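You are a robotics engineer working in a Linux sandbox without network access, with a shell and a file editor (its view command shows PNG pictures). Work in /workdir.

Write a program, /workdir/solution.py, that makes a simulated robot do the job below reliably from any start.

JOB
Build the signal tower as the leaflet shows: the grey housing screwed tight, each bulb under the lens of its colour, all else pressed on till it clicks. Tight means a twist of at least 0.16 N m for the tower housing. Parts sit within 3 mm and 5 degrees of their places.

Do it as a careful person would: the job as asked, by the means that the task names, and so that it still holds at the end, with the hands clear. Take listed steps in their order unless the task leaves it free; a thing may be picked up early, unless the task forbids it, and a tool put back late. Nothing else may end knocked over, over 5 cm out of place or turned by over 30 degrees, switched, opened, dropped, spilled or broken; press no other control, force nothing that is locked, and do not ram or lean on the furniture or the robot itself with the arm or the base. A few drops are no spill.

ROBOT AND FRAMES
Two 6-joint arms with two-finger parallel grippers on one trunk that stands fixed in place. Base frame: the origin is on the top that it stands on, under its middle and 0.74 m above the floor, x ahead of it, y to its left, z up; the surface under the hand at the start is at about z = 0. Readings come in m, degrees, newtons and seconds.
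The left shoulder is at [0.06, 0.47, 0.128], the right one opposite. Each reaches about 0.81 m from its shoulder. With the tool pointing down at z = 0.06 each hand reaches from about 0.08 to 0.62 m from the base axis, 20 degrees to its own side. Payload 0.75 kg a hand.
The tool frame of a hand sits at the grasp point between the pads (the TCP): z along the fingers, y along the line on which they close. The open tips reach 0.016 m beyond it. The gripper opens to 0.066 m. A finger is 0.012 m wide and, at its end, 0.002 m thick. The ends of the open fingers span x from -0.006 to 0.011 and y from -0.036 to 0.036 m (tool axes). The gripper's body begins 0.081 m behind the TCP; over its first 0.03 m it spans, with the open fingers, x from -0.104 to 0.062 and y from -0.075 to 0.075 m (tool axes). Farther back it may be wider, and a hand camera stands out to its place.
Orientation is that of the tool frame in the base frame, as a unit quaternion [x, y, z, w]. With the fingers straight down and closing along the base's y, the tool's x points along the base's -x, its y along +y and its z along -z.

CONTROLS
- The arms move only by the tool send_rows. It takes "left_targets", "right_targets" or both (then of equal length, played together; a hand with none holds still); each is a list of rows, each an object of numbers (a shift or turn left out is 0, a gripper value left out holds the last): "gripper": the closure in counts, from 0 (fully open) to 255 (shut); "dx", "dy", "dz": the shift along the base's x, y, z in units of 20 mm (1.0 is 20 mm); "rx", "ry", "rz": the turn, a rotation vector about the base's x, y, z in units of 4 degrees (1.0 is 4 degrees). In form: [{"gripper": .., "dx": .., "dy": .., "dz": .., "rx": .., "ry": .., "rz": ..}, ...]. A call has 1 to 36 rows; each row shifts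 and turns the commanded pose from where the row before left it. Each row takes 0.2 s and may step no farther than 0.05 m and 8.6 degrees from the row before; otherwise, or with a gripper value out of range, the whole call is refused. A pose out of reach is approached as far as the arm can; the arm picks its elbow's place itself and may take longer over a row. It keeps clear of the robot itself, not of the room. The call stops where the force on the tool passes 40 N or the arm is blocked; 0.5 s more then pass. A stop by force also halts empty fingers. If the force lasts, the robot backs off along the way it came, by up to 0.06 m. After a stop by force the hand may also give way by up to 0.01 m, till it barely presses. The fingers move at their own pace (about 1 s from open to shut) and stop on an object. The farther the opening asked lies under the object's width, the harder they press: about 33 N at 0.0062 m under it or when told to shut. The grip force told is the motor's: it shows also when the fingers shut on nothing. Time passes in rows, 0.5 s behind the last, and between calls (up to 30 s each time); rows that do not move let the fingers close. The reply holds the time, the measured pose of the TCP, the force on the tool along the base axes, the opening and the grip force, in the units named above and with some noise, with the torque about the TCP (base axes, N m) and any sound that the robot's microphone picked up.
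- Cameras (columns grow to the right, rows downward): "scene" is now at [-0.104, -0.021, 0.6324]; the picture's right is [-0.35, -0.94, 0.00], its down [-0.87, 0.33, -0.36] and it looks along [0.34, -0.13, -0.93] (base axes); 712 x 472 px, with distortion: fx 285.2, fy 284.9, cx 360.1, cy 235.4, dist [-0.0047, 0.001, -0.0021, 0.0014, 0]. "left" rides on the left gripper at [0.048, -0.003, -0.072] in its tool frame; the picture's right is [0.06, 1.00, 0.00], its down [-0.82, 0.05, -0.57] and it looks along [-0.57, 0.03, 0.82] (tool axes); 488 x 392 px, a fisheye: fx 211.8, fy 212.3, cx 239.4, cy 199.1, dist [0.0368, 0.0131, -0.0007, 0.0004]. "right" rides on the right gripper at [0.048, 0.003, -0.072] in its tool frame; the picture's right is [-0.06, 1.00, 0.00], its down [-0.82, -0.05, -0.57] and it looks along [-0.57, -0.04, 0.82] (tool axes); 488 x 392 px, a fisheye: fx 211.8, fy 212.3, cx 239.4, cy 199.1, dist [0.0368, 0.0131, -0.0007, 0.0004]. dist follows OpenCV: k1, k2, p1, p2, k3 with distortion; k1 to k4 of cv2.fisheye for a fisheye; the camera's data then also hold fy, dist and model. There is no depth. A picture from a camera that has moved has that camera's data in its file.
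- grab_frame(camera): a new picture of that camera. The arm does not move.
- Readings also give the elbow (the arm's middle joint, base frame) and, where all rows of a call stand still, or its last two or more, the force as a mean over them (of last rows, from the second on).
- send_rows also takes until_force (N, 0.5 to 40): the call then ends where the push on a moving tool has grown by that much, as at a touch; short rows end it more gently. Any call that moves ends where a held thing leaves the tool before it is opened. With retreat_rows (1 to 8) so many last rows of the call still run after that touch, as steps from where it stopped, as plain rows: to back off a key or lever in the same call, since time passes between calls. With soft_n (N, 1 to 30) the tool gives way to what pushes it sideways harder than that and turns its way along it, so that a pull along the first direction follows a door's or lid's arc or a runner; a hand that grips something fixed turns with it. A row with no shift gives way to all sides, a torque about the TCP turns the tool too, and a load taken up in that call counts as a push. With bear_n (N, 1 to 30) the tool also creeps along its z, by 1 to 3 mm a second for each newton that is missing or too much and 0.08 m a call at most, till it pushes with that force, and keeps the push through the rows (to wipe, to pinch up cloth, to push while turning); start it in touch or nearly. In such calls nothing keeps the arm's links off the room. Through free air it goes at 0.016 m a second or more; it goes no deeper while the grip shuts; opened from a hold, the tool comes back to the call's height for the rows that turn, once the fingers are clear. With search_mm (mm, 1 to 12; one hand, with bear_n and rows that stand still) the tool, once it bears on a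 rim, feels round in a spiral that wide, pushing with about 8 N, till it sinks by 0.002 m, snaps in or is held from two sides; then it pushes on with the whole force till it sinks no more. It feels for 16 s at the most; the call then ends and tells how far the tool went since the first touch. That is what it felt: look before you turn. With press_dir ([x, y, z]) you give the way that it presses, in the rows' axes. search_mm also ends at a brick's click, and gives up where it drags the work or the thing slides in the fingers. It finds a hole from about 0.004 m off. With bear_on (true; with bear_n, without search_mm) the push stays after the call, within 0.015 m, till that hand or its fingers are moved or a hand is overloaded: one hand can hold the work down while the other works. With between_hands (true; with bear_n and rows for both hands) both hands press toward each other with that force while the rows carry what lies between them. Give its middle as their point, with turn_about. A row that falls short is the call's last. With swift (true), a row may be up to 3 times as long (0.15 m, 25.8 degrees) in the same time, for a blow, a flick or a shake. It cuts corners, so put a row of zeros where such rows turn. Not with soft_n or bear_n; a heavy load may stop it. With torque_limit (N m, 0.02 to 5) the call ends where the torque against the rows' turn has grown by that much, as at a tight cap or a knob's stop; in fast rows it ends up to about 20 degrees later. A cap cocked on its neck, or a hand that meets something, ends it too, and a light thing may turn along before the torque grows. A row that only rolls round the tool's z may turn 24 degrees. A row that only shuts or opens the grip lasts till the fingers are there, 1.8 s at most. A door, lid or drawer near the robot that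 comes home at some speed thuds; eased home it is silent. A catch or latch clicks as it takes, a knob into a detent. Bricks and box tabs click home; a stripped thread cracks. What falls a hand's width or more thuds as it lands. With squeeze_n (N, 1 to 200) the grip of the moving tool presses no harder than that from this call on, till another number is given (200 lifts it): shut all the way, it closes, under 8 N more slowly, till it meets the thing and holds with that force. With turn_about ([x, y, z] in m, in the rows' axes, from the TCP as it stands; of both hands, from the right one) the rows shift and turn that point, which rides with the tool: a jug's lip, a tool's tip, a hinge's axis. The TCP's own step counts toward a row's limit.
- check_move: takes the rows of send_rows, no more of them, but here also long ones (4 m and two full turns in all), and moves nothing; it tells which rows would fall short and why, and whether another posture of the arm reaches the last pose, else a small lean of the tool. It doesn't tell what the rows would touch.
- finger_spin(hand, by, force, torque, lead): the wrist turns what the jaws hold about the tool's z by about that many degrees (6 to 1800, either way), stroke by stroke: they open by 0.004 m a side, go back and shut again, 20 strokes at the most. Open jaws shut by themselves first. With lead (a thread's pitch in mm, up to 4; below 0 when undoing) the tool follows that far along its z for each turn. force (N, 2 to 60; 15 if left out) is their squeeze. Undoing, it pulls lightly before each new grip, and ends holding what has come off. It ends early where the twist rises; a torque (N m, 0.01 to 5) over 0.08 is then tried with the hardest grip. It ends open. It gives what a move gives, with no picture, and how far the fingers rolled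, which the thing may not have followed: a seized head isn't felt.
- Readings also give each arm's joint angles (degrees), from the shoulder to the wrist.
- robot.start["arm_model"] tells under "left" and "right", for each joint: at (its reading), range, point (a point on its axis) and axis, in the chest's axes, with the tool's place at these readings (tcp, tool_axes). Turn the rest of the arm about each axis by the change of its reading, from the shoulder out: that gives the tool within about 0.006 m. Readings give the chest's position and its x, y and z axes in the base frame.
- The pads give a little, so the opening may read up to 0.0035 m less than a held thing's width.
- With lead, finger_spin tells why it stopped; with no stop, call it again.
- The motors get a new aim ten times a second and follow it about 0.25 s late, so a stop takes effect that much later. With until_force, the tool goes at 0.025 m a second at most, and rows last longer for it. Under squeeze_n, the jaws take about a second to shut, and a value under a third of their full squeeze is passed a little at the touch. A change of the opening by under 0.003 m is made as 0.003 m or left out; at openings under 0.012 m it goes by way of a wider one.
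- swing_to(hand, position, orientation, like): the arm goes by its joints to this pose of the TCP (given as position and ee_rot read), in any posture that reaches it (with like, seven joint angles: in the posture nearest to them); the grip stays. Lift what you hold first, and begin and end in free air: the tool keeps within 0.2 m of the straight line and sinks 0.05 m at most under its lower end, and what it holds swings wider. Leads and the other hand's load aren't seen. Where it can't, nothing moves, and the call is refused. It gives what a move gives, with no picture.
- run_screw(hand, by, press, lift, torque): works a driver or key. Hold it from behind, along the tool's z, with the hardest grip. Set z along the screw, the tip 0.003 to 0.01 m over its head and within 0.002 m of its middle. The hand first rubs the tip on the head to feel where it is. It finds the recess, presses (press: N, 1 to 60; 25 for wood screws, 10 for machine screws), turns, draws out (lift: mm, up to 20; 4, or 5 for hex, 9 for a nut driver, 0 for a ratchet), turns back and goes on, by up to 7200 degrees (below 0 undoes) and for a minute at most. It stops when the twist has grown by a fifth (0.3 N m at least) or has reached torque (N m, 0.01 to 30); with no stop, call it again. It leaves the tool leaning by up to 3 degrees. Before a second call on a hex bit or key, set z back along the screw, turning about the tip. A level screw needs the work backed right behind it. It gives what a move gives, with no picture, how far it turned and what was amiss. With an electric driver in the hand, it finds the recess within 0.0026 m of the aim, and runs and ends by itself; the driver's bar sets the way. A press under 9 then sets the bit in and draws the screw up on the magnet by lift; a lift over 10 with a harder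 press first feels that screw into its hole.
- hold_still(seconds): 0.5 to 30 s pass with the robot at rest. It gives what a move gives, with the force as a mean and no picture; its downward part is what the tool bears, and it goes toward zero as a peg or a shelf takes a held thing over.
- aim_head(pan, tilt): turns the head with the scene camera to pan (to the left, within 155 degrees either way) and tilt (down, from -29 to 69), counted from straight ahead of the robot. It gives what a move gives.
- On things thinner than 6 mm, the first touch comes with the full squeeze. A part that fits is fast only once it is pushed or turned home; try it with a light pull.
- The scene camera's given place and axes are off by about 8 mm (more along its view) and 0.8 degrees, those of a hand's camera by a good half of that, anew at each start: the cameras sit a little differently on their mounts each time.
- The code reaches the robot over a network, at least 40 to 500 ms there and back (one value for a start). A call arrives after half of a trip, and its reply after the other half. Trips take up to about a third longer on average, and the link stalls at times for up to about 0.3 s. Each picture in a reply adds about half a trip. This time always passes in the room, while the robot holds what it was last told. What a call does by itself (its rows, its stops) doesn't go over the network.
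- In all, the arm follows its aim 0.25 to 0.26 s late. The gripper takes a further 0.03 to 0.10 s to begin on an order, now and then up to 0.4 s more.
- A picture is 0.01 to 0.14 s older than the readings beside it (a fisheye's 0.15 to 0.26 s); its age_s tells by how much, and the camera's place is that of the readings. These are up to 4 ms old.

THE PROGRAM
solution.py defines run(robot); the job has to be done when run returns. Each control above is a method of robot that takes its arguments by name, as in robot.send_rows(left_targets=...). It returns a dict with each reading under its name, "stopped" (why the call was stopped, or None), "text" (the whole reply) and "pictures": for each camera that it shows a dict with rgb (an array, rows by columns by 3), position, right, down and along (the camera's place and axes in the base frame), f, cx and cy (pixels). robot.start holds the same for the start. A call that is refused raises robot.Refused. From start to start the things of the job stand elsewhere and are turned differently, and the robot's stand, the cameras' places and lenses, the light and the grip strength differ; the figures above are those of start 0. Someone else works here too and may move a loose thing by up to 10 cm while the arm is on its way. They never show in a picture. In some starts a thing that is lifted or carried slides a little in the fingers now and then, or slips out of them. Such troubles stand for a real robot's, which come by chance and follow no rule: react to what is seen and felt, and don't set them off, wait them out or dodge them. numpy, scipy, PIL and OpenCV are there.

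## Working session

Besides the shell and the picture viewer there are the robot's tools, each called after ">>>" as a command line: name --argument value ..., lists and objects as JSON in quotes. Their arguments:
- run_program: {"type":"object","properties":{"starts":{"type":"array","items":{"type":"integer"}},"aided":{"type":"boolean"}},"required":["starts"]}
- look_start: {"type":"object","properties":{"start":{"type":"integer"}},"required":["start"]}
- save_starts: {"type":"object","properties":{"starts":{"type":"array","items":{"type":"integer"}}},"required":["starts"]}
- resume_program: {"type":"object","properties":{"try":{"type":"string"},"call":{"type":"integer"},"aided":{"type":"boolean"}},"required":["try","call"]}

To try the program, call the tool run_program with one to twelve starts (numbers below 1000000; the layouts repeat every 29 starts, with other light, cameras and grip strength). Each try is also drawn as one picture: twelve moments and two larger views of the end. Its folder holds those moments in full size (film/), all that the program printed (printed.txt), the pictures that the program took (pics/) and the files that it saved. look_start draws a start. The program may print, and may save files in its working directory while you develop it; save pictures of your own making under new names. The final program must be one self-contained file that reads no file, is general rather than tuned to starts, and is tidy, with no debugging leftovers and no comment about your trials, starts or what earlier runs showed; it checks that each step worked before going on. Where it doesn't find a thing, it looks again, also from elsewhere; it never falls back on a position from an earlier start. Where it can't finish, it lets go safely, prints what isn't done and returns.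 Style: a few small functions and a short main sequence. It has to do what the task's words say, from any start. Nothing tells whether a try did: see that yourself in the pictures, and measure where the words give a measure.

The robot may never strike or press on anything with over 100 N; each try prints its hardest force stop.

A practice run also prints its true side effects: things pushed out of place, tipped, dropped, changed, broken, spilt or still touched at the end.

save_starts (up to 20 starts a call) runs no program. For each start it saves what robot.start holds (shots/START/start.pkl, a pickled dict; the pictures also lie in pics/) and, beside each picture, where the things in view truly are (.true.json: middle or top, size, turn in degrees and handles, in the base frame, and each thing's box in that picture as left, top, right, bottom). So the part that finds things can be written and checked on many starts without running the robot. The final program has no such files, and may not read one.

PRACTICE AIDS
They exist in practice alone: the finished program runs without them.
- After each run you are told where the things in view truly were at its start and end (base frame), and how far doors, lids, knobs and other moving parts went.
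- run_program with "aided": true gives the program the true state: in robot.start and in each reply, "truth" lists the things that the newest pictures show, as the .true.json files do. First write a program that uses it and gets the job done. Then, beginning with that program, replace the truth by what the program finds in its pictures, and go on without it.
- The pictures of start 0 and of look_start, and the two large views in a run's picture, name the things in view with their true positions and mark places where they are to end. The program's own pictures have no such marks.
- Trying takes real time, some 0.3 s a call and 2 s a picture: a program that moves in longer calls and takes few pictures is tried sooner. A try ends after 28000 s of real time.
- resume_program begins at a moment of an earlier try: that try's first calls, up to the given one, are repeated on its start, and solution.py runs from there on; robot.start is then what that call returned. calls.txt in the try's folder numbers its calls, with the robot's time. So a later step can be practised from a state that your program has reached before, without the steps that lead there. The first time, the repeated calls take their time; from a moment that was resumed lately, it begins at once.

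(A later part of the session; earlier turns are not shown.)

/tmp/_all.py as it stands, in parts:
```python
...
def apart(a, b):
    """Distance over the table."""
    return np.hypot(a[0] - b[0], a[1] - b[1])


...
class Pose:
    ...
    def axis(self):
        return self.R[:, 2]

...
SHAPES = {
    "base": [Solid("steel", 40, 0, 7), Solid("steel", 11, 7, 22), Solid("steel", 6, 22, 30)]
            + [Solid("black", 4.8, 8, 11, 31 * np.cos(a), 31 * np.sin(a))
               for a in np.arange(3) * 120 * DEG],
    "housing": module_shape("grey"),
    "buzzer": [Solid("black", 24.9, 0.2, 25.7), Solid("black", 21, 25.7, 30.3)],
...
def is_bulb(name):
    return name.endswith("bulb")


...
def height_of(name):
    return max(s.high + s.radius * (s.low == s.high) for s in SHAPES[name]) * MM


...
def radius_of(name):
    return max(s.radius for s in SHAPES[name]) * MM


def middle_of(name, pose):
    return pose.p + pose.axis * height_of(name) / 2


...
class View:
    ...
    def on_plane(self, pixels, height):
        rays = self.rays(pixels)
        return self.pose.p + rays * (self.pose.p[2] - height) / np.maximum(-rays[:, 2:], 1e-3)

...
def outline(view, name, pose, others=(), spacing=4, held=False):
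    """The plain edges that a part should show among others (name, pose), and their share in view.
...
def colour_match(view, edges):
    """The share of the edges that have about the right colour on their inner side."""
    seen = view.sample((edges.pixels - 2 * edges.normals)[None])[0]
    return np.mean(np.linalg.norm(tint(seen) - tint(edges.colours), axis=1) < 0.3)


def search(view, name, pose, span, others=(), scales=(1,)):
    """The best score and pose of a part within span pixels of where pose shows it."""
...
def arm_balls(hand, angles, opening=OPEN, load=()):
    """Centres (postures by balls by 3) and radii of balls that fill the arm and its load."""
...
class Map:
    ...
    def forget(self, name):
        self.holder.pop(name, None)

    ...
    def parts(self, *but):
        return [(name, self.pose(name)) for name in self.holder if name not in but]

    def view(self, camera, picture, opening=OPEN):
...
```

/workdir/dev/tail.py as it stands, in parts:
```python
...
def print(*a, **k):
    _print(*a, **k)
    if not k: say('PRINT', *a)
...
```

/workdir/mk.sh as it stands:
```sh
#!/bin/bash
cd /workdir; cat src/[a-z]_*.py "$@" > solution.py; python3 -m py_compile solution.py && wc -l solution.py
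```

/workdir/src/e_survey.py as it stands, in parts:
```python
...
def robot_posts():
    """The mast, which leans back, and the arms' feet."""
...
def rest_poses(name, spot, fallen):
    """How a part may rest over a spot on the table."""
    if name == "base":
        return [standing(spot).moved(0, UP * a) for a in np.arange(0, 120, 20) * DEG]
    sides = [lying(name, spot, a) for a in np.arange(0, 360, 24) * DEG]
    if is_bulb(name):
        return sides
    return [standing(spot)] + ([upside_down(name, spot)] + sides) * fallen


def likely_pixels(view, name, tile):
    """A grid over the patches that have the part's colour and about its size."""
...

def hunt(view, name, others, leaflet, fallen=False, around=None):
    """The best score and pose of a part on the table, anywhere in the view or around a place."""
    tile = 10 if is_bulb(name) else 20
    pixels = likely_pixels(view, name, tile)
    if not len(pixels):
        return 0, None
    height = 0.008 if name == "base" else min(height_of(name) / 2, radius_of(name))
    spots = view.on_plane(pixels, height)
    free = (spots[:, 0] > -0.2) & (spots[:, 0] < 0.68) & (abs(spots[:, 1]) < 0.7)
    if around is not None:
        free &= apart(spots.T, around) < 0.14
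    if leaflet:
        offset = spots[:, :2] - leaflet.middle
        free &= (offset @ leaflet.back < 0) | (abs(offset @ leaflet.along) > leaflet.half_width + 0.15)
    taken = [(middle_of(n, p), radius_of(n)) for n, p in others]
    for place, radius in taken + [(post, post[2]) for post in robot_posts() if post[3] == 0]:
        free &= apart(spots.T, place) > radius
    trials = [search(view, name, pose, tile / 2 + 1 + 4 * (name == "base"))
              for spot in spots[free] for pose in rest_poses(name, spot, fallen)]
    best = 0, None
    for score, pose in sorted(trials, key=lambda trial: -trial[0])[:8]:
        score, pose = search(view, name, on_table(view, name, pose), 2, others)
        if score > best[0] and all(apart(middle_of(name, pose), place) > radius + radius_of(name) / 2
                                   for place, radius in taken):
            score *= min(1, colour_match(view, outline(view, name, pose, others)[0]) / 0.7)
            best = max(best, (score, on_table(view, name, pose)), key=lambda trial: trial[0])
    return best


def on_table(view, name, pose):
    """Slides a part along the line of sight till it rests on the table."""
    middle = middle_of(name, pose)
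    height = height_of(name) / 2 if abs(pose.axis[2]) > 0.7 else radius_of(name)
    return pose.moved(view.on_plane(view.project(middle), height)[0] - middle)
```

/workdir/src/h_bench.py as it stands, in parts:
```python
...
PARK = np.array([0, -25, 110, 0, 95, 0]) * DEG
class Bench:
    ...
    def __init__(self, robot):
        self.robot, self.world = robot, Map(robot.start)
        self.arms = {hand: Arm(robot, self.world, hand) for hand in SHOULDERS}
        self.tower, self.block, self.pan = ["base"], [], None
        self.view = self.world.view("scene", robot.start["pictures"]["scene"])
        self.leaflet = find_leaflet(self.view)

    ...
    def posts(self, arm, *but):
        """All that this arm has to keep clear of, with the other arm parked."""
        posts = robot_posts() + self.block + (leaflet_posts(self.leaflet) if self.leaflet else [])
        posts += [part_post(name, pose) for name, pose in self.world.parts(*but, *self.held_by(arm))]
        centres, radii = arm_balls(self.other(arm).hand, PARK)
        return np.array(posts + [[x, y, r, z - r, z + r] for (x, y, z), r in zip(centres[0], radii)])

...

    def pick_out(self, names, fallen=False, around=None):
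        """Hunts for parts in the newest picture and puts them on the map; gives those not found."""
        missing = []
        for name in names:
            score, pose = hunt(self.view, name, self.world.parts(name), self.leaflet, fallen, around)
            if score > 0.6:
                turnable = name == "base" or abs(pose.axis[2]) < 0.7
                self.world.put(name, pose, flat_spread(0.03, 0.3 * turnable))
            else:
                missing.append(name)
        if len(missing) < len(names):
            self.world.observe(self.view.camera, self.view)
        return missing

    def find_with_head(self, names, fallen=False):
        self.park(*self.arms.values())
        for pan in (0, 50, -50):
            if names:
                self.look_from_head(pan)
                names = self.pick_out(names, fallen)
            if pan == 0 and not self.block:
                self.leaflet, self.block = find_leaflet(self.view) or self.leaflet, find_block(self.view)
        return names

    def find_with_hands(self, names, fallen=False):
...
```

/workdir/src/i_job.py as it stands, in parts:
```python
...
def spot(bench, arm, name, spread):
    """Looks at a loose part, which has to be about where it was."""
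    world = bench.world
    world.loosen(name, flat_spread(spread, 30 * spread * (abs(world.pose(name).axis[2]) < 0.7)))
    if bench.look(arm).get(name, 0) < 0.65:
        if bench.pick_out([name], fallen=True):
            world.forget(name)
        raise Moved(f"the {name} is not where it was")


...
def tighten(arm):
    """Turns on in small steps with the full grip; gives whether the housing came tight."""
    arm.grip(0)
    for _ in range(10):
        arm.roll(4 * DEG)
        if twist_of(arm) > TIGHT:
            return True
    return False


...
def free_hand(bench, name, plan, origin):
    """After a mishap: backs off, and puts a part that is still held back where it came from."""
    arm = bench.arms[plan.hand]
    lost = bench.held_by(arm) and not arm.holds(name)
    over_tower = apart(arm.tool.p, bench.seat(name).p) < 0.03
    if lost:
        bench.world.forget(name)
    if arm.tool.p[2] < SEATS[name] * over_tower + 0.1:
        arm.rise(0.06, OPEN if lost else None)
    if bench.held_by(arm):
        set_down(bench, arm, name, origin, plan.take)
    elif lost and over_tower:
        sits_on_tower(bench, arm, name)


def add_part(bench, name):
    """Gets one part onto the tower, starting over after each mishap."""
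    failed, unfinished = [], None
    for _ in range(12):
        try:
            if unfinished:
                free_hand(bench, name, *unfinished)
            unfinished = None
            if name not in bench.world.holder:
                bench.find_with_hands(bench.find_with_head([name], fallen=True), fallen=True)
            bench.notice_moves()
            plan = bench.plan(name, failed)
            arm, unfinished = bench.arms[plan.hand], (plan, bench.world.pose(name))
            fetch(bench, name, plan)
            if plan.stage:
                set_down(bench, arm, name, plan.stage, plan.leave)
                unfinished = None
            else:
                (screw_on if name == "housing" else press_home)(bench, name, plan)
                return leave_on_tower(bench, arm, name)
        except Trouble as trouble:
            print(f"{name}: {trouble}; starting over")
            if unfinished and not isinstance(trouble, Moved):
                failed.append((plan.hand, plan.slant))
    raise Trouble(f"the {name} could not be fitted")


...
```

View /workdir/runs/022_start12/film.png

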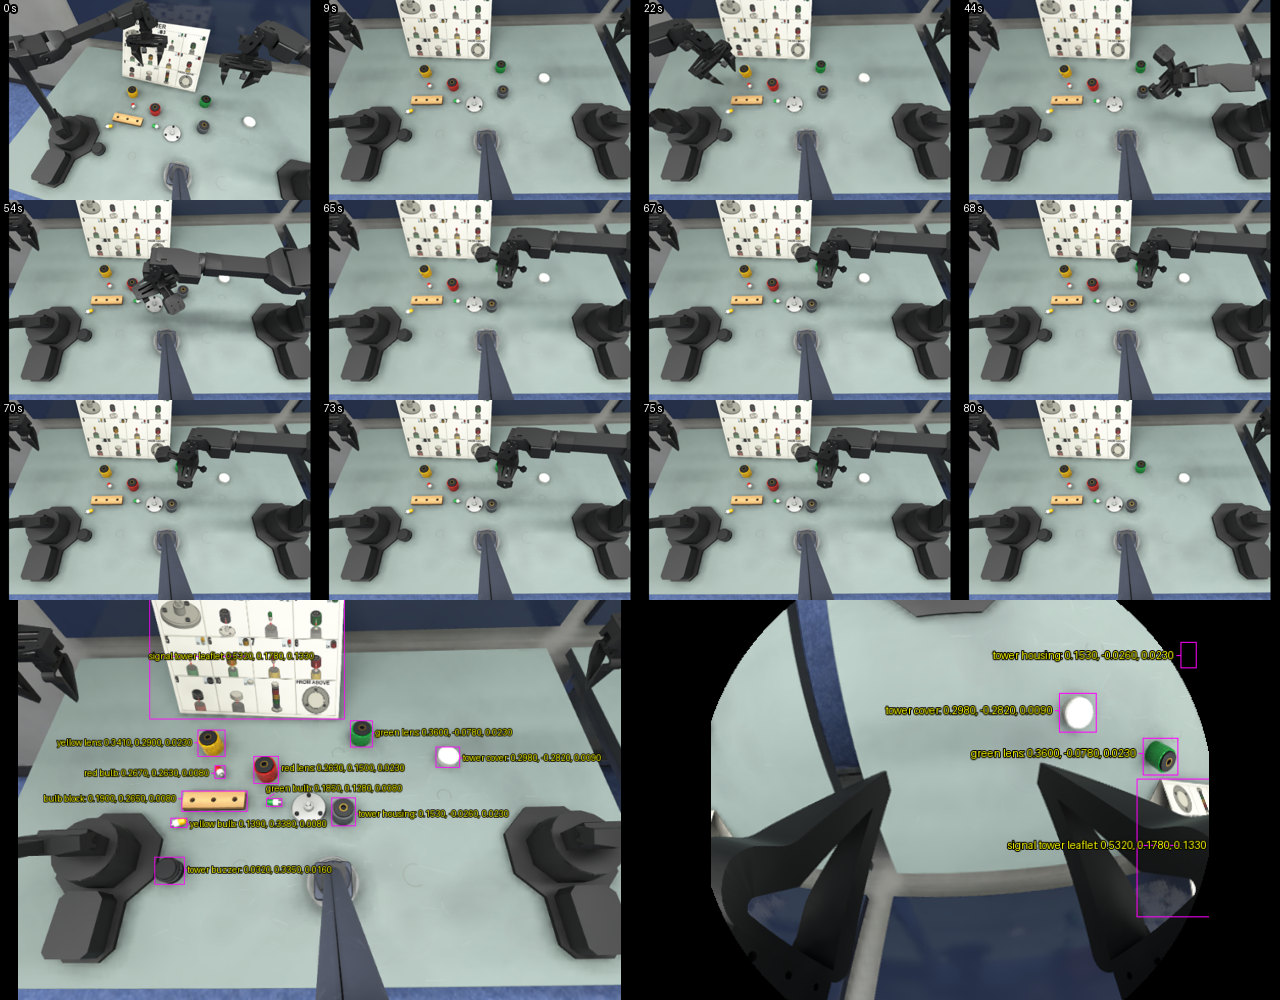

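```bash
cd /workdir && cat src/b_vision.py; cat > dev/t_map.py <<'E'
import sys; sys.path.insert(0,'/workdir/dev'); from show import *
for k in eval(sys.argv[2]):
    b,v,cam,d=get(sys.argv[1],k); print(k,cam,' '.join(f"{n}:{np.round(p.p[:2]*1e3).astype(int)}{'' if p.axis[2]>.7 else 'L' if p.axis[2]>-.7 else 'U'}" for n,p in b.world.parts()))
E
ls runs/022_start12/look_* | tr '\n' ' ' | sed 's/runs.022_start12.//g'; python3 dev/t_map.py 022 "[7,22,26,28]"
```

```text
# ---------------------------------------------------------------- pictures

# Outline of one finger as its camera sees it (tool axes, y from the pad): outer edge, tip, inner.
FINGER_EDGE = np.array([[17.2, 21.9, -31], [8, 0.6, 16.2], [-1.5, -0.1, 14.5],
                        [-26.7, 6.9, -54]]) * MM
FINGER_ROOT = np.array([[-30, 12, -75], [30, 45, -72], [34, 27, -42], [24, 26, -31]]) * MM

Edges = namedtuple("Edges", "points pixels normals contrast colours", defaults=(None, None))


def camera_pose(picture):
    axes = np.array([picture["right"], picture["down"], picture["along"]]).T
    return Pose(picture["position"], Rotation.from_matrix(axes).as_matrix())


def finger_points(points, side, opening):
    return points * [1, side, 1] + [0, side * opening / 2, 0]


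def tint(rgb):
    """A colour in terms that count its hue for more than its brightness."""
    grey = np.mean(rgb, axis=-1, keepdims=True)
    return np.concatenate([(rgb - grey) / (grey + 0.3), 0.3 * grey], axis=-1)


class View:
    """A picture, with colours relative to the table top, and the pose of its camera."""

    def __init__(self, camera, picture, pose):
        self.camera, self.pose = camera, pose
        self.focal = np.array([picture["f"], picture["fy"]])
        self.centre = np.array([picture["cx"], picture["cy"]])
        self.dist = np.array(picture["dist"], float)
        self.fisheye = picture["model"] == "fisheye"
        rgb = picture["rgb"].astype(np.float32)
        self.hidden = np.ones(rgb.shape[:2], np.uint8)
        self.hidden[4:-4, 4:-4] = 0
        if self.fisheye:
            rows, columns = np.indices(self.hidden.shape)
            self.hidden[np.hypot(columns - self.centre[0], rows - self.centre[1]) > 235] = 1
        self.margin = self.hidden.copy()
        self.image = cv2.GaussianBlur(rgb / self.table_colour(rgb), (0, 0), 0.6)

    def table_colour(self, rgb):
        pixels = grid(np.arange(8, rgb.shape[1], 8.0), np.arange(8, rgb.shape[0], 8.0))
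        spots = self.on_plane(pixels, 0)
        colours = self.sample(pixels[None], rgb)[0]
        good = (spots[:, 0] > -0.05) & (spots[:, 0] < 0.45) & (abs(spots[:, 1]) < 0.55)
        good &= self.shows(pixels) & (colours[:, 1] > 90)
        good &= np.ptp(colours, axis=1) < 0.3 * colours[:, 1]
        return np.median(colours[good] if good.sum() > 20 else colours, axis=0) + 1

    def project(self, points):
        x, y, z = np.moveaxis((points - self.pose.p) @ self.pose.R, -1, 0)
        k = self.dist
        if self.fisheye:
            r = np.hypot(x, y) + 1e-12
            angle = np.arctan2(r, z)
            gain = angle * np.polyval([k[3], k[2], k[1], k[0], 1], angle ** 2) / r
            return np.stack([x * gain, y * gain], -1) * self.focal + self.centre
        x, y = x / np.maximum(z, 0.01), y / np.maximum(z, 0.01)
        rr = x * x + y * y
        gain = np.polyval([k[4], k[1], k[0], 1], rr)
        u = x * gain + 2 * k[2] * x * y + k[3] * (rr + 2 * x * x)
        v = y * gain + 2 * k[3] * x * y + k[2] * (rr + 2 * y * y)
        return np.stack([u, v], -1) * self.focal + self.centre

    def rays(self, pixels):
        flat = ((np.reshape(pixels, (-1, 1, 2)) - self.centre) / self.focal).astype(float)
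        undistort = cv2.fisheye.undistortPoints if self.fisheye else cv2.undistortPoints
        flat = undistort(flat, np.eye(3), self.dist).reshape(-1, 2)
        return unit(np.c_[flat, np.ones(len(flat))]) @ self.pose.R.T

    def on_plane(self, pixels, height):
        rays = self.rays(pixels)
        return self.pose.p + rays * (self.pose.p[2] - height) / np.maximum(-rays[:, 2:], 1e-3)

    def sample(self, pixels, image=None):
        pixels = np.clip(pixels, -1000, 3000).astype(np.float32)
        return cv2.remap(self.image if image is None else image, pixels[..., 0], pixels[..., 1],
                         cv2.INTER_LINEAR, borderMode=cv2.BORDER_REPLICATE)

    def shows(self, pixels, held=False):
        return self.sample(pixels[None], self.margin if held else self.hidden)[0] == 0

    def hide_fingers(self, tool, opening):
        corners = np.vstack([FINGER_EDGE, FINGER_ROOT, FINGER_EDGE[:1]])
        ring = np.vstack([np.linspace(a, b, 8) for a, b in zip(corners, corners[1:])])
        for side in (-1, 1):
            pixels = self.project(tool @ finger_points(ring, side, opening))
            polygon = [np.round(pixels).astype(np.int32)]
            cv2.fillPoly(self.hidden, polygon, 1)
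            cv2.polylines(self.hidden, polygon, True, 1, 7)
        self.hidden[int(self.project(tool @ [-0.03, 0, -0.06])[1]):] = 1

    def hide_balls(self, centres, radii):
        sizes = 1.2 * radii * self.focal[0] / np.linalg.norm(centres - self.pose.p, axis=1)
        for pixel, size in zip(self.project(centres).clip(-9999, 9999), sizes):
            cv2.circle(self.hidden, pixel.astype(int).tolist(), int(size), 1, -1)

    @cached_property
    def nearest_colour(self):
        known = tint(np.float32(list(COLOURS.values())))
        return (tint(self.image) @ known.T - (known ** 2).sum(1) / 2).argmax(-1)

    def mask_of(self, *colours):
        """The pixels that are nearest to one of these colours."""
        mask = np.isin(self.nearest_colour, [list(COLOURS).index(c) for c in colours])
        return (mask & (self.hidden == 0)).astype(np.uint8)


def contour(solid, eye, spacing):
    """Points and tangents on the lines that may bound a solid as seen from eye."""
    middle = np.array([solid.x, solid.y, solid.low], float)
    angles = np.linspace(0, 2 * np.pi, max(12, int(6.3 * solid.radius / spacing)), endpoint=False)
    sight = eye - middle
    if solid.low == solid.high:
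        first = unit(np.cross(sight, [0.3, 0.5, 0.1]))
        out = np.c_[np.cos(angles), np.sin(angles)] @ [first, np.cross(unit(sight), first)]
        slant = solid.radius / np.linalg.norm(sight)
        points = middle + solid.radius * (out * np.sqrt(1 - slant ** 2) + unit(sight) * slant)
        return points, np.cross(unit(sight), out)
    out = np.c_[np.cos(angles), np.sin(angles), 0 * angles]
    length = solid.high - solid.low
    levels = [0, length] if length > 1 else [length]
    points = [middle + solid.radius * out + UP * level for level in levels]
    tangents = [np.cross(UP, out)] * len(levels)
    if length > 1 and np.hypot(*sight[:2]) > 1.05 * solid.radius:
        levels = np.linspace(0, length, int(length / spacing) + 3)[1:-1, None]
        for side in (-1, 1):
            a = bearing(sight) + side * np.arccos(solid.radius / np.hypot(*sight[:2]))
            points.append(middle + solid.radius * np.array([np.cos(a), np.sin(a), 0]) + UP * levels)
            tangents.append(UP + 0 * levels)
    return np.vstack(points), np.vstack(tangents)


def depth_of_hit(solid, eye, rays):
    """How far each ray goes from eye till it meets the solid."""
    start = eye - [solid.x, solid.y, solid.low]
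    ball = solid.low == solid.high
    axes = slice(0, 3 if ball else 2)
    a = (rays[:, axes] ** 2).sum(1) + 1e-12
    b = rays[:, axes] @ start[axes]
    square = b * b - a * (start[axes] @ start[axes] - solid.radius ** 2)
    enter, leave = (-b - np.sqrt(abs(square))) / a, (-b + np.sqrt(abs(square))) / a
    if not ball:
        ends = (np.array([[0], [solid.high - solid.low]]) - start[2]) / (rays[:, 2] + 1e-12)
        enter, leave = np.maximum(enter, ends.min(0)), np.minimum(leave, ends.max(0))
    return np.where((square > 0) & (enter < leave) & (enter > 0), enter, np.inf)


def in_line(eye, name, pose, other, where):
    """Whether the other part may hide this one, or show behind it."""
    def cone(thing, at):
        sight = middle_of(thing, at) - eye
        size = np.hypot(radius_of(thing), height_of(thing) / 2)
        return unit(sight), np.arcsin(min(1, size / np.linalg.norm(sight)))
    (a, width), (b, other_width) = cone(name, pose), cone(other, where)
    return a @ b > np.cos(width + other_width)


def outline(view, name, pose, others=(), spacing=4, held=False):
    """The plain edges that a part should show among others (name, pose), and their share in view.

    A held part shows before the fingers, in any light: its edges have no expected contrast."""
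    eye = view.pose.p
    pixel = np.linalg.norm(middle_of(name, pose) - eye) / view.focal[0]
    pieces = [contour(s, pose.inv @ eye / MM, spacing * pixel / MM) for s in SHAPES[name]]
    owner = np.repeat(np.arange(len(pieces)), [len(p) for p, _ in pieces])
    points = pose @ (np.vstack([p for p, _ in pieces]) * MM)
    across = unit(np.cross(np.vstack([t for _, t in pieces]) @ pose.R.T, points - eye))
    asides = np.array([0.3 * MM, -0.3 * MM, 1.9 * pixel, -1.9 * pixel])
    rays = unit((points + across * asides[:, None, None]).reshape(-1, 3) - eye)
    depths, colours = [], []
    for thing, where in [(name, pose), *(o for o in others if in_line(eye, name, pose, *o))]:
        for solid in SHAPES[thing]:
            depths.append(depth_of_hit(solid, where.inv @ eye / MM, rays @ where.R) * MM)
            colours.append(COLOURS[solid.colour])
    depths = np.array(depths + [np.full(len(rays), 9.0)])
    hit, depth = depths.argmin(0).reshape(4, -1), depths.min(0).reshape(4, -1)
    shades = np.array(colours + [(9, 9, 9) if held else COLOURS["table"]])[hit]
    flip, index = (hit[0] == owner).astype(int), np.arange(len(points))
    contrast = shades[1 - flip, index] - shades[flip, index]
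    good = (hit[1 - flip, index] == owner) & (np.linalg.norm(contrast, axis=1) > 0.155)
    good &= depth[flip, index] > np.linalg.norm(points - eye, axis=1) - 4 * MM
    good &= (abs(shades[:2] - shades[2:]) < 0.2).all((0, 2))
    pixels = view.project(points)
    normals = unit(view.project(points + across * (1 - 2 * flip[:, None]) * 1e-4) - pixels)
    shown = good & view.shows(pixels, held)
    edges = Edges(*(a[shown] for a in (points, pixels, normals, contrast, shades[1 - flip, index])))
    return edges._replace(contrast=None) if held else edges, shown.sum() / (good.sum() + 1)


def finger_outline(view, tool, opening):
    points, outward = [], []
    for side in (-1, 1):
        corners = tool @ finger_points(FINGER_EDGE, side, opening)
        for k, shares in enumerate([np.linspace(0.1, 0.95, 14), [0.3, 0.5, 0.7],
                                    np.linspace(0.04, 0.6, 14)]):
            along = corners[k + 1] - corners[k]
            points.append(corners[k] + np.outer(shares, along))
            outward.append(side * unit(np.cross(points[-1] - view.pose.p, along)))
    points, outward = np.vstack(points), np.vstack(outward)
    pixels = view.project(points)
    contrast = np.tile(np.subtract(COLOURS["black"], COLOURS["table"]), (len(points), 1))
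    return Edges(points, pixels, unit(view.project(points + outward * 1e-4) - pixels), contrast)


def edge_strength(edges, inner, outer):
    """The change of colour (points by sets by 3) as a share of the expected one; hue counts most."""
    if edges.contrast is None:
        return np.linalg.norm(inner - outer, axis=-1) / (inner + outer + 0.25).mean(-1) * 2.2
    weights = edges.contrast - 0.75 * edges.contrast.mean(1, keepdims=True)
    weights /= (weights * edges.contrast).sum(1, keepdims=True)
    return np.einsum("psc,pc->ps", inner - outer, weights)


def match(view, edges, pixels, reach=1.5):
    """How well the picture shows the edges at each set of pixels (points by sets by 2), up to 1."""
    aside = edges.normals[:, None] * reach
    strength = edge_strength(edges, view.sample(pixels - aside), view.sample(pixels + aside))
    return np.clip(strength / 0.5, -0.3, 1).mean(0)


def colour_match(view, edges):
    """The share of the edges that have about the right colour on their inner side."""
    seen = view.sample((edges.pixels - 2 * edges.normals)[None])[0]
    return np.mean(np.linalg.norm(tint(seen) - tint(edges.colours), axis=1) < 0.3)


def search(view, name, pose, span, others=(), scales=(1,)):
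    """The best score and pose of a part within span pixels of where pose shows it."""
    steps = np.arange(-span, span + 0.1, 1.5 if view.fisheye else 1.0)
    shifts = grid(steps, steps)
    best = (0.0, pose)
    sight = middle_of(name, pose) - view.pose.p
    for scale in scales:
        trial = pose.moved(sight * (scale - 1))
        edges, shown = outline(view, name, trial, others, 5 if view.fisheye else 2.5)
        if shown < 0.35 or len(edges.points) < 10:
            continue
        scores = match(view, edges, edges.pixels[:, None] + shifts)
        if scores.max() > best[0]:
            ray = view.rays(view.project(view.pose.p + sight) + shifts[scores.argmax()])[0]
            best = (scores.max(), pose.moved(ray * np.linalg.norm(sight) * scale - sight))
    return best


def measure(view, edges, reach):
    """How far along its normal each edge really lies, in pixels, and how clear it is."""
    def peak(values, index):
        before, at, after = (values[np.arange(len(index)), index + k] for k in (-1, 0, 1))
        bend = np.minimum(before - 2 * at + after, -1e-9)
        return np.clip(0.25 * (before - after) / bend, -0.3, 0.3), at

    def profile(steps):
        return view.sample(edges.pixels[:, None] + edges.normals[:, None] * steps[..., None])

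    steps = np.arange(-reach - 1.5, reach + 1.6, 0.5)
    colours = profile(steps[None])
    drop, steps = edge_strength(edges, colours[:, :-4], colours[:, 4:]), steps[2:-2]
    inner = drop[:, 1:-1]
    merit = np.sqrt(np.clip(inner, 0, 1)) * np.exp(-0.5 * (steps[1:-1] / reach) ** 2)
    merit *= (inner >= drop[:, 2:]) & (inner > drop[:, :-2])
    index = merit.argmax(1) + 1
    rest, strength = peak(drop, index)
    offsets = steps[index] + rest
    clear = np.clip((strength - 0.08) / 0.2, 0, 1) * (merit.max(1) > 0)
    if reach <= 2:
        steps = np.arange(-2, 2.1, 0.5)
        colours = profile(offsets[:, None] + steps)
        change = np.linalg.norm(colours[:, 2:] - colours[:, :-2], axis=2)
        index = change[:, 1:-1].argmax(1) + 1
        offsets = offsets + steps[index + 1] + peak(change, index)[0]
    return offsets, clear


def sensitivity(view, edges):
    """Pixels that each edge moves along its normal for a shift and a turn about the origin."""
    slope = np.stack([((view.project(edges.points + e * 1e-5) - edges.pixels) * edges.normals).sum(1)
                      for e in np.eye(3)], 1) / 1e-5
    return np.c_[slope, np.cross(edges.points, slope)]


look_004.pkl look_006.pkl look_008.pkl look_010.pkl look_012.pkl look_015.pkl look_017.pkl look_019.pkl look_021.pkl look_022.pkl look_024.pkl look_026.pkl look_028.pkl look_029.pkl look_030.pkl look_031.pkl look_032.pkl look_033.pkl look_034.pkl look_035.pkl look_036.pkl look_037.pkl look_038.pkl Traceback (most recent call last):
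  File "/workdir/dev/t_map.py", line 3, in <module>
    b,v,cam,d=get(sys.argv[1],k); print(k,cam,' '.join(f"{n}:{np.round(p.p[:2]*1e3).astype(int)}{'' if p.axis[2]>.7 else 'L' if p.axis[2]>-.7 else 'U'}" for n,p in b.world.parts()))
              ~~~^^^^^^^^^^^^^^^
  File "/workdir/dev/show.py", line 8, in get
    path=glob.glob(f'/workdir/runs/{run}*')[0]+f'/look_{k:03d}.pkl'; d=pickle.load(open(path,'rb')); d['more']={}
                                                                                   ~~~~^^^^^^^^^^^
FileNotFoundError: [Errno 2] No such file or directory: '/workdir/runs/022_start12/look_007.pkl'
```

```bash
cd /workdir && python3 dev/t_map.py 022 "[6,8,10,12,15,22,26,28]"; python3 dev/show.py 022 "[4,24,26,28]" "" 2 520 | cut -c1-200; cat dev/mont.py | head -20
```

```text
6 left green lens:[376 -94] yellow lens:[349 276] red lens:[273 135] housing:[234 -96] buzzer:[ 38 317] cover:[ 315 -302] base:[182  34] green bulb:[197  96]L yellow bulb:[140 338]L red bulb:[263 238]L
8 left green lens:[369 -90] yellow lens:[345 282] red lens:[268 140] housing:[228 -92] buzzer:[ 32 324] cover:[ 308 -298] base:[175  38] green bulb:[187 100]L yellow bulb:[134 344]L red bulb:[257 245]L
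10 left green lens:[369 -87] yellow lens:[349 286] red lens:[271 144] housing:[228 -88] buzzer:[ 36 330] cover:[ 306 -294] base:[176  42] green bulb:[190 105]L yellow bulb:[137 349]L red bulb:[261 249]L
12 left green lens:[370 -86] yellow lens:[350 286] red lens:[271 144] housing:[228 -87] buzzer:[ 37 330] cover:[ 306 -293] base:[177  43] green bulb:[191 105]L yellow bulb:[138 349]L red bulb:[261 249]L
15 right green lens:[369 -84] yellow lens:[349 286] red lens:[270 145] housing:[228 -85] buzzer:[ 36 330] cover:[ 306 -291] base:[176  44] green bulb:[190 106]L yellow bulb:[137 350]L red bulb:[260 250]L
22 scene green lens:[367 -82] yellow lens:[348 289] red lens:[269 147] housing:[226 -83] buzzer:[ 36 333] cover:[ 303 -288] base:[175  47] green bulb:[189 109]L yellow bulb:[137 352]L red bulb:[260 252]L
26 right green lens:[367 -82] yellow lens:[348 289] red lens:[269 147] housing:[226 -83] buzzer:[ 36 333] cover:[ 303 -288] base:[175  47] green bulb:[189 109]L yellow bulb:[137 352]L red bulb:[260 252]L
28 scene green lens:[367 -82] yellow lens:[348 289] red lens:[269 148] housing:[116 393]U buzzer:[ 36 333] cover:[ 303 -287] base:[175  47] green bulb:[189 109]L yellow bulb:[137 352]L red bulb:[260 252]L
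4 {}
24 {'green lens': 0.94, 'red lens': 0.85, 'housing': 0.87, 'base': 1.0}
26 {'red lens': 0.87, 'base': 1.0}
28 {'red lens': 0.92, 'yellow lens': 1.0, 'base': 0.97, 'green bulb': 0.95, 'housing': 0.72, 'yellow bulb': 1.0, 'red bulb': 0.96, 'cover': 0.99}
import pickle,cv2,numpy as np,sys
def mont(ims,cols,path='v/a.png',scale=1):
    h=max(i.shape[0] for i in ims); w=max(i.shape[1] for i in ims)
    ims=[cv2.copyMakeBorder(i,0,h-i.shape[0],0,w-i.shape[1],cv2.BORDER_CONSTANT) for i in ims]
    while len(ims)%cols: ims.append(ims[0]*0)
    m=np.vstack([np.hstack(ims[i:i+cols]) for i in range(0,len(ims),cols)])
    cv2.imwrite(path,cv2.resize(m,None,fx=scale,fy=scale,interpolation=cv2.INTER_CUBIC if scale>1 else cv2.INTER_AREA))
if __name__=='__main__':
    L=pickle.load(open(sys.argv[1]+'/log.pkl','rb'))
    idx=eval(sys.argv[2]); cols=int(sys.argv[3]); sc=float(sys.argv[4]); crop=eval(sys.argv[5]) if len(sys.argv)>5 else None
    ims=[]
    for i in idx:
        if i>=len(L): break
        im=L[i]['pic']['rgb'][:,:,::-1].copy()
        if crop: im=im[crop[1]:crop[3],crop[0]:crop[2]].copy()
        im=cv2.resize(im,None,fx=sc,fy=sc,interpolation=cv2.INTER_CUBIC if sc>1 else cv2.INTER_AREA)
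        cv2.putText(im,f"{i} {L[i]['tag']}",(3,14),0,0.45,(0,255,255),1); ims.append(im)
    mont(ims,cols)
```

View /workdir/v/a.png

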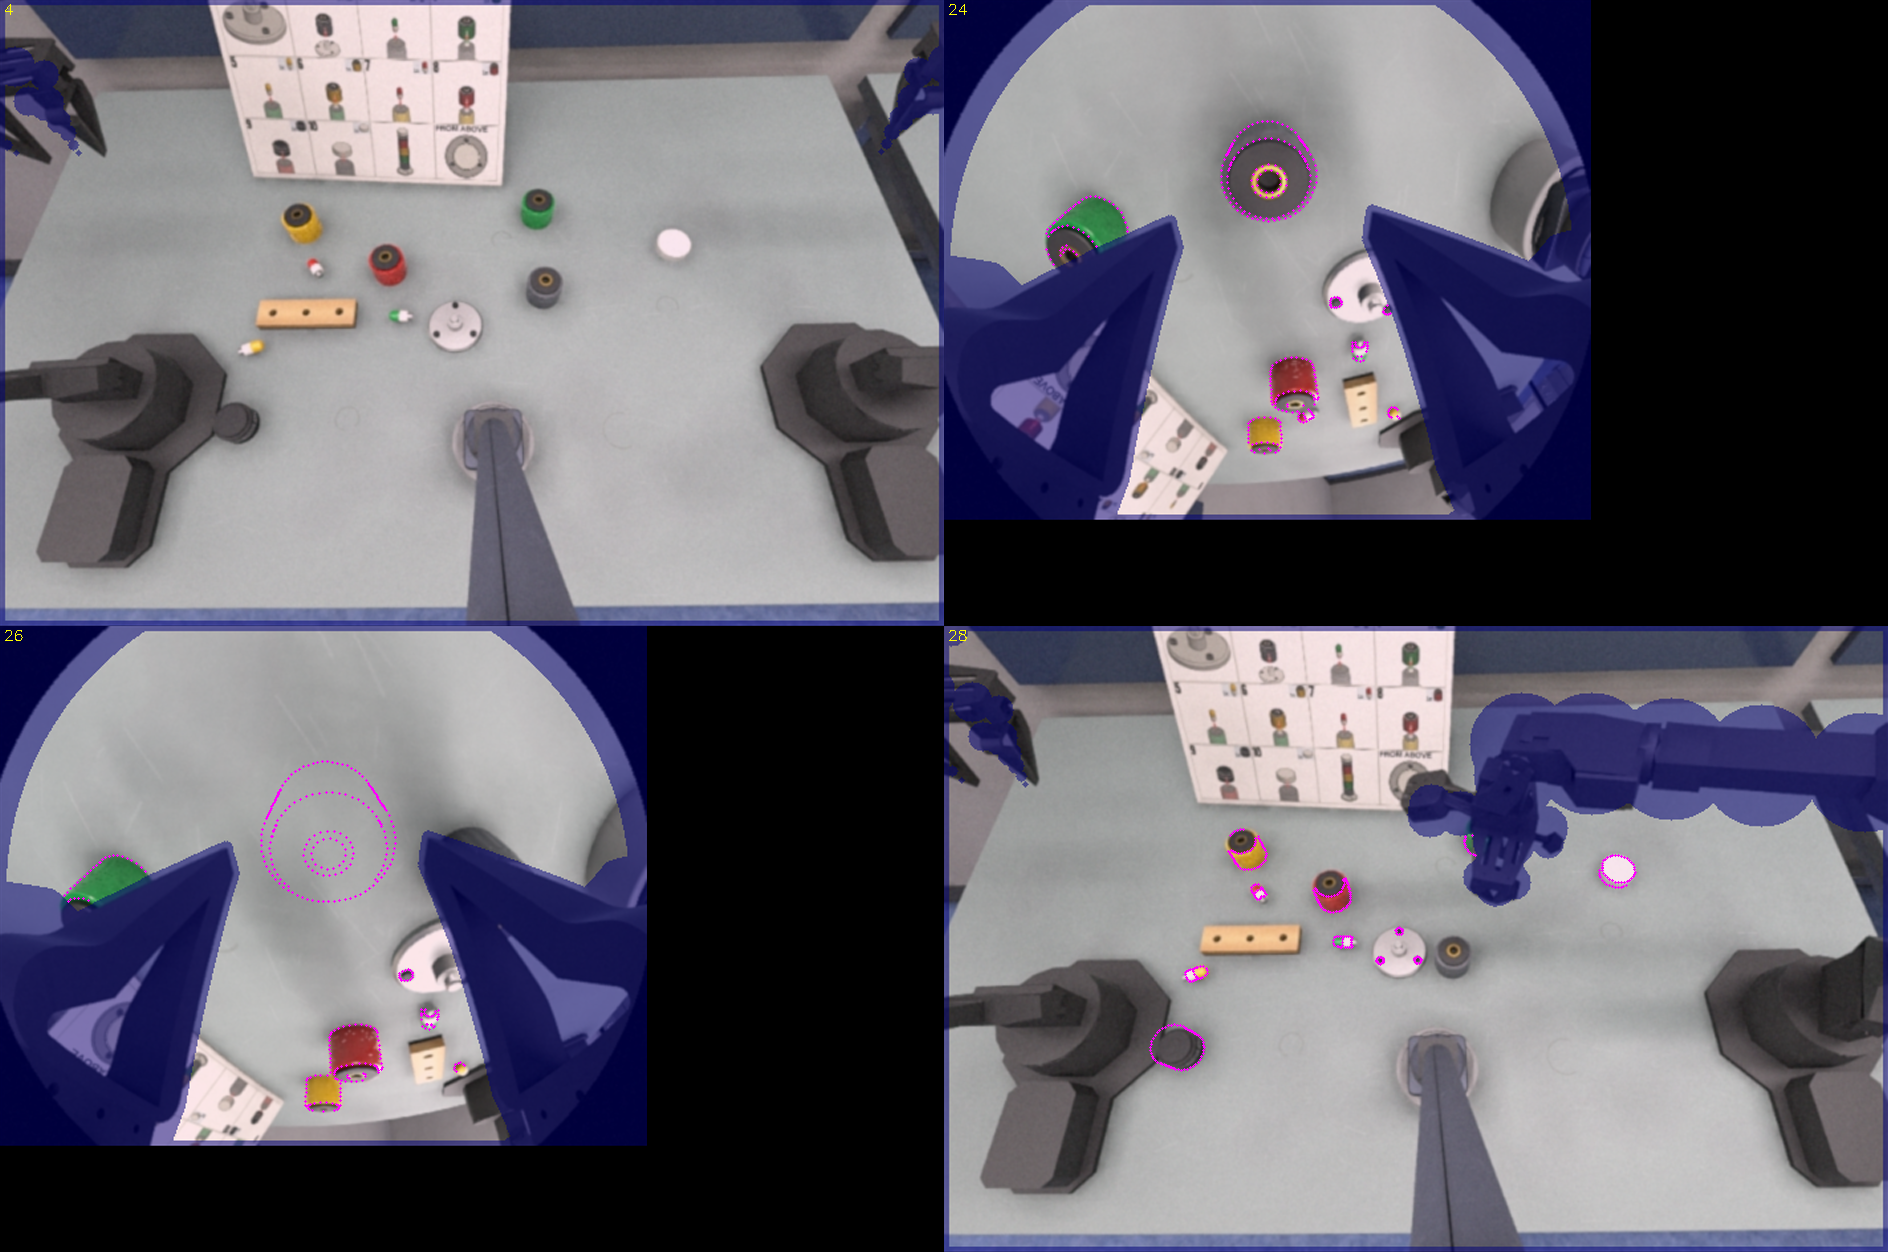

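```bash
cd /workdir && python3 - <<'E'
s=open('src/e_survey.py').read()
i,j=s.index("def hunt("),s.index("def on_table(")
s=s[:i]+'''def oddness(name, pose, lost_at):
    """What speaks against a find: fallen over, far from where it was lost, or sought there in vain."""
    gaps = [apart(middle_of(name, pose), place) for place in lost_at]
    fallen = pose.axis[2] < 0.7 and not is_bulb(name)
    return 0.1 * fallen + 0.1 * (min(gaps, default=0) > 0.13) + 0.15 * (min(gaps, default=1) < 0.012)


def hunt(view, name, others, leaflet, lost_at=(), around=None):
    """The best score and pose of a part on the table, anywhere in the view or around a place."""
    def is_free(places, margin):
        free = (places[:, 0] > -0.2) & (places[:, 0] < 0.68) & (abs(places[:, 1]) < 0.7)
        free &= apart(places.T, view.pose.p) < (0.3 if view.fisheye else 1)
        if around is not None:
            free &= apart(places.T, around) < 0.14
        if leaflet:
            offset = places[:, :2] - leaflet.middle
            free &= (offset @ leaflet.back < 0) | (abs(offset @ leaflet.along) > leaflet.half_width + 0.15)
        for other, where in others:
            free &= apart(places.T, middle_of(other, where)) > radius_of(other) + margin
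        for x, y, radius, low, _ in robot_posts():
            free &= (apart(places.T, (x, y)) > radius) | (low > 0)
        return free

    tile = 10 if is_bulb(name) else 20
    pixels = likely_pixels(view, name, tile)
    if not len(pixels):
        return 0, None
    spots = view.on_plane(pixels, 0.008 if name == "base" else min(height_of(name) / 2, radius_of(name)))
    trials = [search(view, name, pose, tile / 2 + 1 + 4 * (name == "base"))
              for spot in spots[is_free(spots, 0)] for pose in rest_poses(name, spot, len(lost_at))]
    best = 0, None
    for _, pose in sorted(trials, key=lambda trial: oddness(name, trial[1], lost_at) - trial[0])[:12]:
        score, pose = search(view, name, on_table(view, name, pose), 2, others)
        pose = on_table(view, name, pose)
        if score > best[0] and is_free(middle_of(name, pose)[None], radius_of(name) / 2)[0]:
            score *= min(1, colour_match(view, outline(view, name, pose, others)[0]) / 0.7)
            best = max(best, (score - oddness(name, pose, lost_at), pose), key=lambda trial: trial[0])
    return best


'''+s[j:]
s=s.replace("* fallen\n","* bool(fallen)\n")
open('src/e_survey.py','w').write(s)

s=open('src/h_bench.py').read()
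s=s.replace("""        self.tower, self.block, self.pan = ["base"], [], None
""","""        self.tower, self.block, self.pan = ["base"], [], None
        self.lost_at = {name: [] for name in SHAPES}
""")
s=s.replace("""        centres, radii = arm_balls(self.other(arm).hand, PARK)
""","""        posts += [[*places[-1][:2], 0.13, 0, 0.046] for name, places in self.lost_at.items()
                  if places and name not in self.world.holder]
        centres, radii = arm_balls(self.other(arm).hand, PARK)
""")
s=s.replace('''    def pick_out(self, names, fallen=False, around=None):''','''    def lose(self, name):
        self.lost_at[name].append(middle_of(name, self.world.pose(name)))
        self.world.forget(name)

    def pick_out(self, names, around=None):''')
s=s.replace("self.leaflet, fallen, around)","self.leaflet, self.lost_at[name], around)")
s=s.replace("(self, names, fallen=False)","(self, names)").replace("self.pick_out(names, fallen)","self.pick_out(names)")
open('src/h_bench.py','w').write(s)

s=open('src/i_job.py').read()
s=s.replace("""        if bench.pick_out([name], fallen=True):
            world.forget(name)
        raise""","""        bench.lose(name)
        raise""")
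s=s.replace("bench.find_with_hands(bench.find_with_head([name], fallen=True), fallen=True)","bench.find_with_hands(bench.find_with_head([name]))")
s=s.replace("""    if lost:
        bench.world.forget(name)""","""    if lost:
        bench.lose(name)""")
s=s.replace("""            return True
    bench.world.forget(name)
    return False""","""            return True
    bench.lose(name)
    return False""")
open('src/i_job.py','w').write(s)
E
./mk.sh dev/tail.py; cat dev/t_survey.py dev/t_plan.py
```

```text
1821 solution.py
import sys; sys.path.insert(0,'dev'); from load import *; from mont import mont
import numpy as np,time
g=load(); globals().update(g)
ORDER=["green lens","yellow lens","red lens","housing","buzzer","cover","base","green bulb","yellow bulb","red bulb"]
def tname(n): return 'tower '+n if n in('housing','buzzer','cover') else n
for s in eval(sys.argv[1]):
    st=pickle.load(open(f'shots/{s}/start.pkl','rb')); m=Map(st); t0=time.time(); v=m.view('scene',st['pictures']['scene'])
    T={t['name']:t for t in json.load(open(f'shots/{s}/pics/000_scene.true.json'))['things']}
    L=find_leaflet(v); B=find_block(v); out=[]
    tl=T.get('signal tower leaflet')
    if L and tl:
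        d=np.array(tl['centre'][:2])-L.middle; out.append('L %d %d %d w%d'%(1000*d@L.back,1000*d@L.along,np.degrees(bearing(L.back))-90-tl['yaw'],L.half_width*1000))
    if B and 'bulb block' in T: out.append('B %d'%(1000*apart(B[2],T['bulb block']['centre'])))
    found=[]
    for n in ORDER:
        sc,p=hunt(v,n,found,L)
        if sc>0.5: found.append((n,p))
        if n=='base': out.append('base %.2f %s %d'%(sc,np.round(p.p[:2],2),np.degrees(bearing(p.R[:,0]))))
        elif tname(n) in T:
            e=1000*apart(middle_of(n,p),T[tname(n)]['centre']) if p else 999
            out.append('%s%.2f/%d'%('' if e<34 and sc>0.75 else '!'+n+' ',sc,e))
        else: out.append('(%.2f)'%sc)
    print(s,'|'.join(out),'%.1fs'%(time.time()-t0))
import sys; sys.path.insert(0,'dev'); from load import *
import numpy as np,time,os
g=load('[a-f]_*.py'); globals().update(g)
ORDER=["green lens","yellow lens","red lens","housing","buzzer","cover","base","green bulb","yellow bulb","red bulb"]
def tname(n): return 'tower '+n if n in('housing','buzzer','cover') else n
def layout(s):
    st=pickle.load(open(f'shots/{s}/start.pkl','rb')); m=Map(st); v=m.view('scene',st['pictures']['scene']); T={}
    for c in ('left','right','scene'): T.update({t['name']:t for t in json.load(open(f'shots/{s}/pics/000_{c}.true.json'))['things']})
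    L=find_leaflet(v); found=[]
    for n in ORDER:
        sc,p=hunt(v,n,found,L)
        if sc>0.6: found.append((n,p))
    F=dict(found); off=np.median([T[tname(n)]['centre'][:2]-middle_of(n,p)[:2] for n,p in found if tname(n) in T],axis=0)
    P={'base':standing(F['base'].p[:2]+off)}
    for n in ORDER:
        if tname(n) in T:
            t=T[tname(n)]
            P[n]=lying(n,t['centre'],bearing(F[n].axis) if n in F else 0) if is_bulb(n) else standing(t['centre'])
    t=T.get('signal tower leaflet'); fixed=robot_posts()+[[b[0]+off[0],b[1]+off[1],*b[2:]] for b in find_block(v)]
    if t:
        a=(t['yaw']+90)*DEG; back=np.array([np.cos(a),np.sin(a)]); fixed+=leaflet_posts(Leaflet(np.array(t['centre'][:2])-back*0.096,np.array([-back[1],back[0]]),back,0.21))
    return {n:(p.p,p.R) for n,p in P.items()},fixed
if not os.path.exists('dev/layouts.pkl'): pickle.dump([layout(s) for s in range(29)],open('dev/layouts.pkl','wb'))
LAY=pickle.load(open('dev/layouts.pkl','rb'))
SEATS={"housing":22,"green bulb":60.3,"green lens":62,"yellow bulb":100.3,"yellow lens":102,"red bulb":140.3,"red lens":142,"buzzer":182,"cover":208}
PARK=np.array([0,-25,110,0,95,0])*DEG
for s in eval(sys.argv[1]):
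    P,fixed=LAY[s]; P={n:Pose(*v) for n,v in P.items()}; tower=['base']; out=[]; t0=time.time()
    fixed=robot_posts()+fixed[17:]
    for n,z in SEATS.items():
        seat=Pose([*P['base'].p[:2],z*MM])
        for k in range(3):
            if n not in P: out.append(n+' ?'); break
            posts=np.array(fixed+[part_post(a,p) for a,p in P.items() if a!=n]); off=np.array(fixed+[part_post(a,p) for a,p in P.items() if a!=n and a not in tower])
            pl=plan_move(n,P[n],seat,{h:posts for h in SHOULDERS},{h:off for h in SHOULDERS},{h:PARK for h in SHOULDERS})
            if not np.isfinite(pl.cost): out.append('**%s FAIL**'%n); break
            out.append('%s%d%s%s'%(pl.hand[0],pl.slant,'(%.0f)'%pl.cost if pl.cost>3.2 and not pl.stage else '','>' if pl.stage else ''))
            if not pl.stage: break
            P[n]=pl.stage
        P[n]=seat; tower.append(n)
    print(s,np.round(P['base'].p[:2],2),' '.join(out).replace('> ','>'),'%.0fs'%(time.time()-t0))
```

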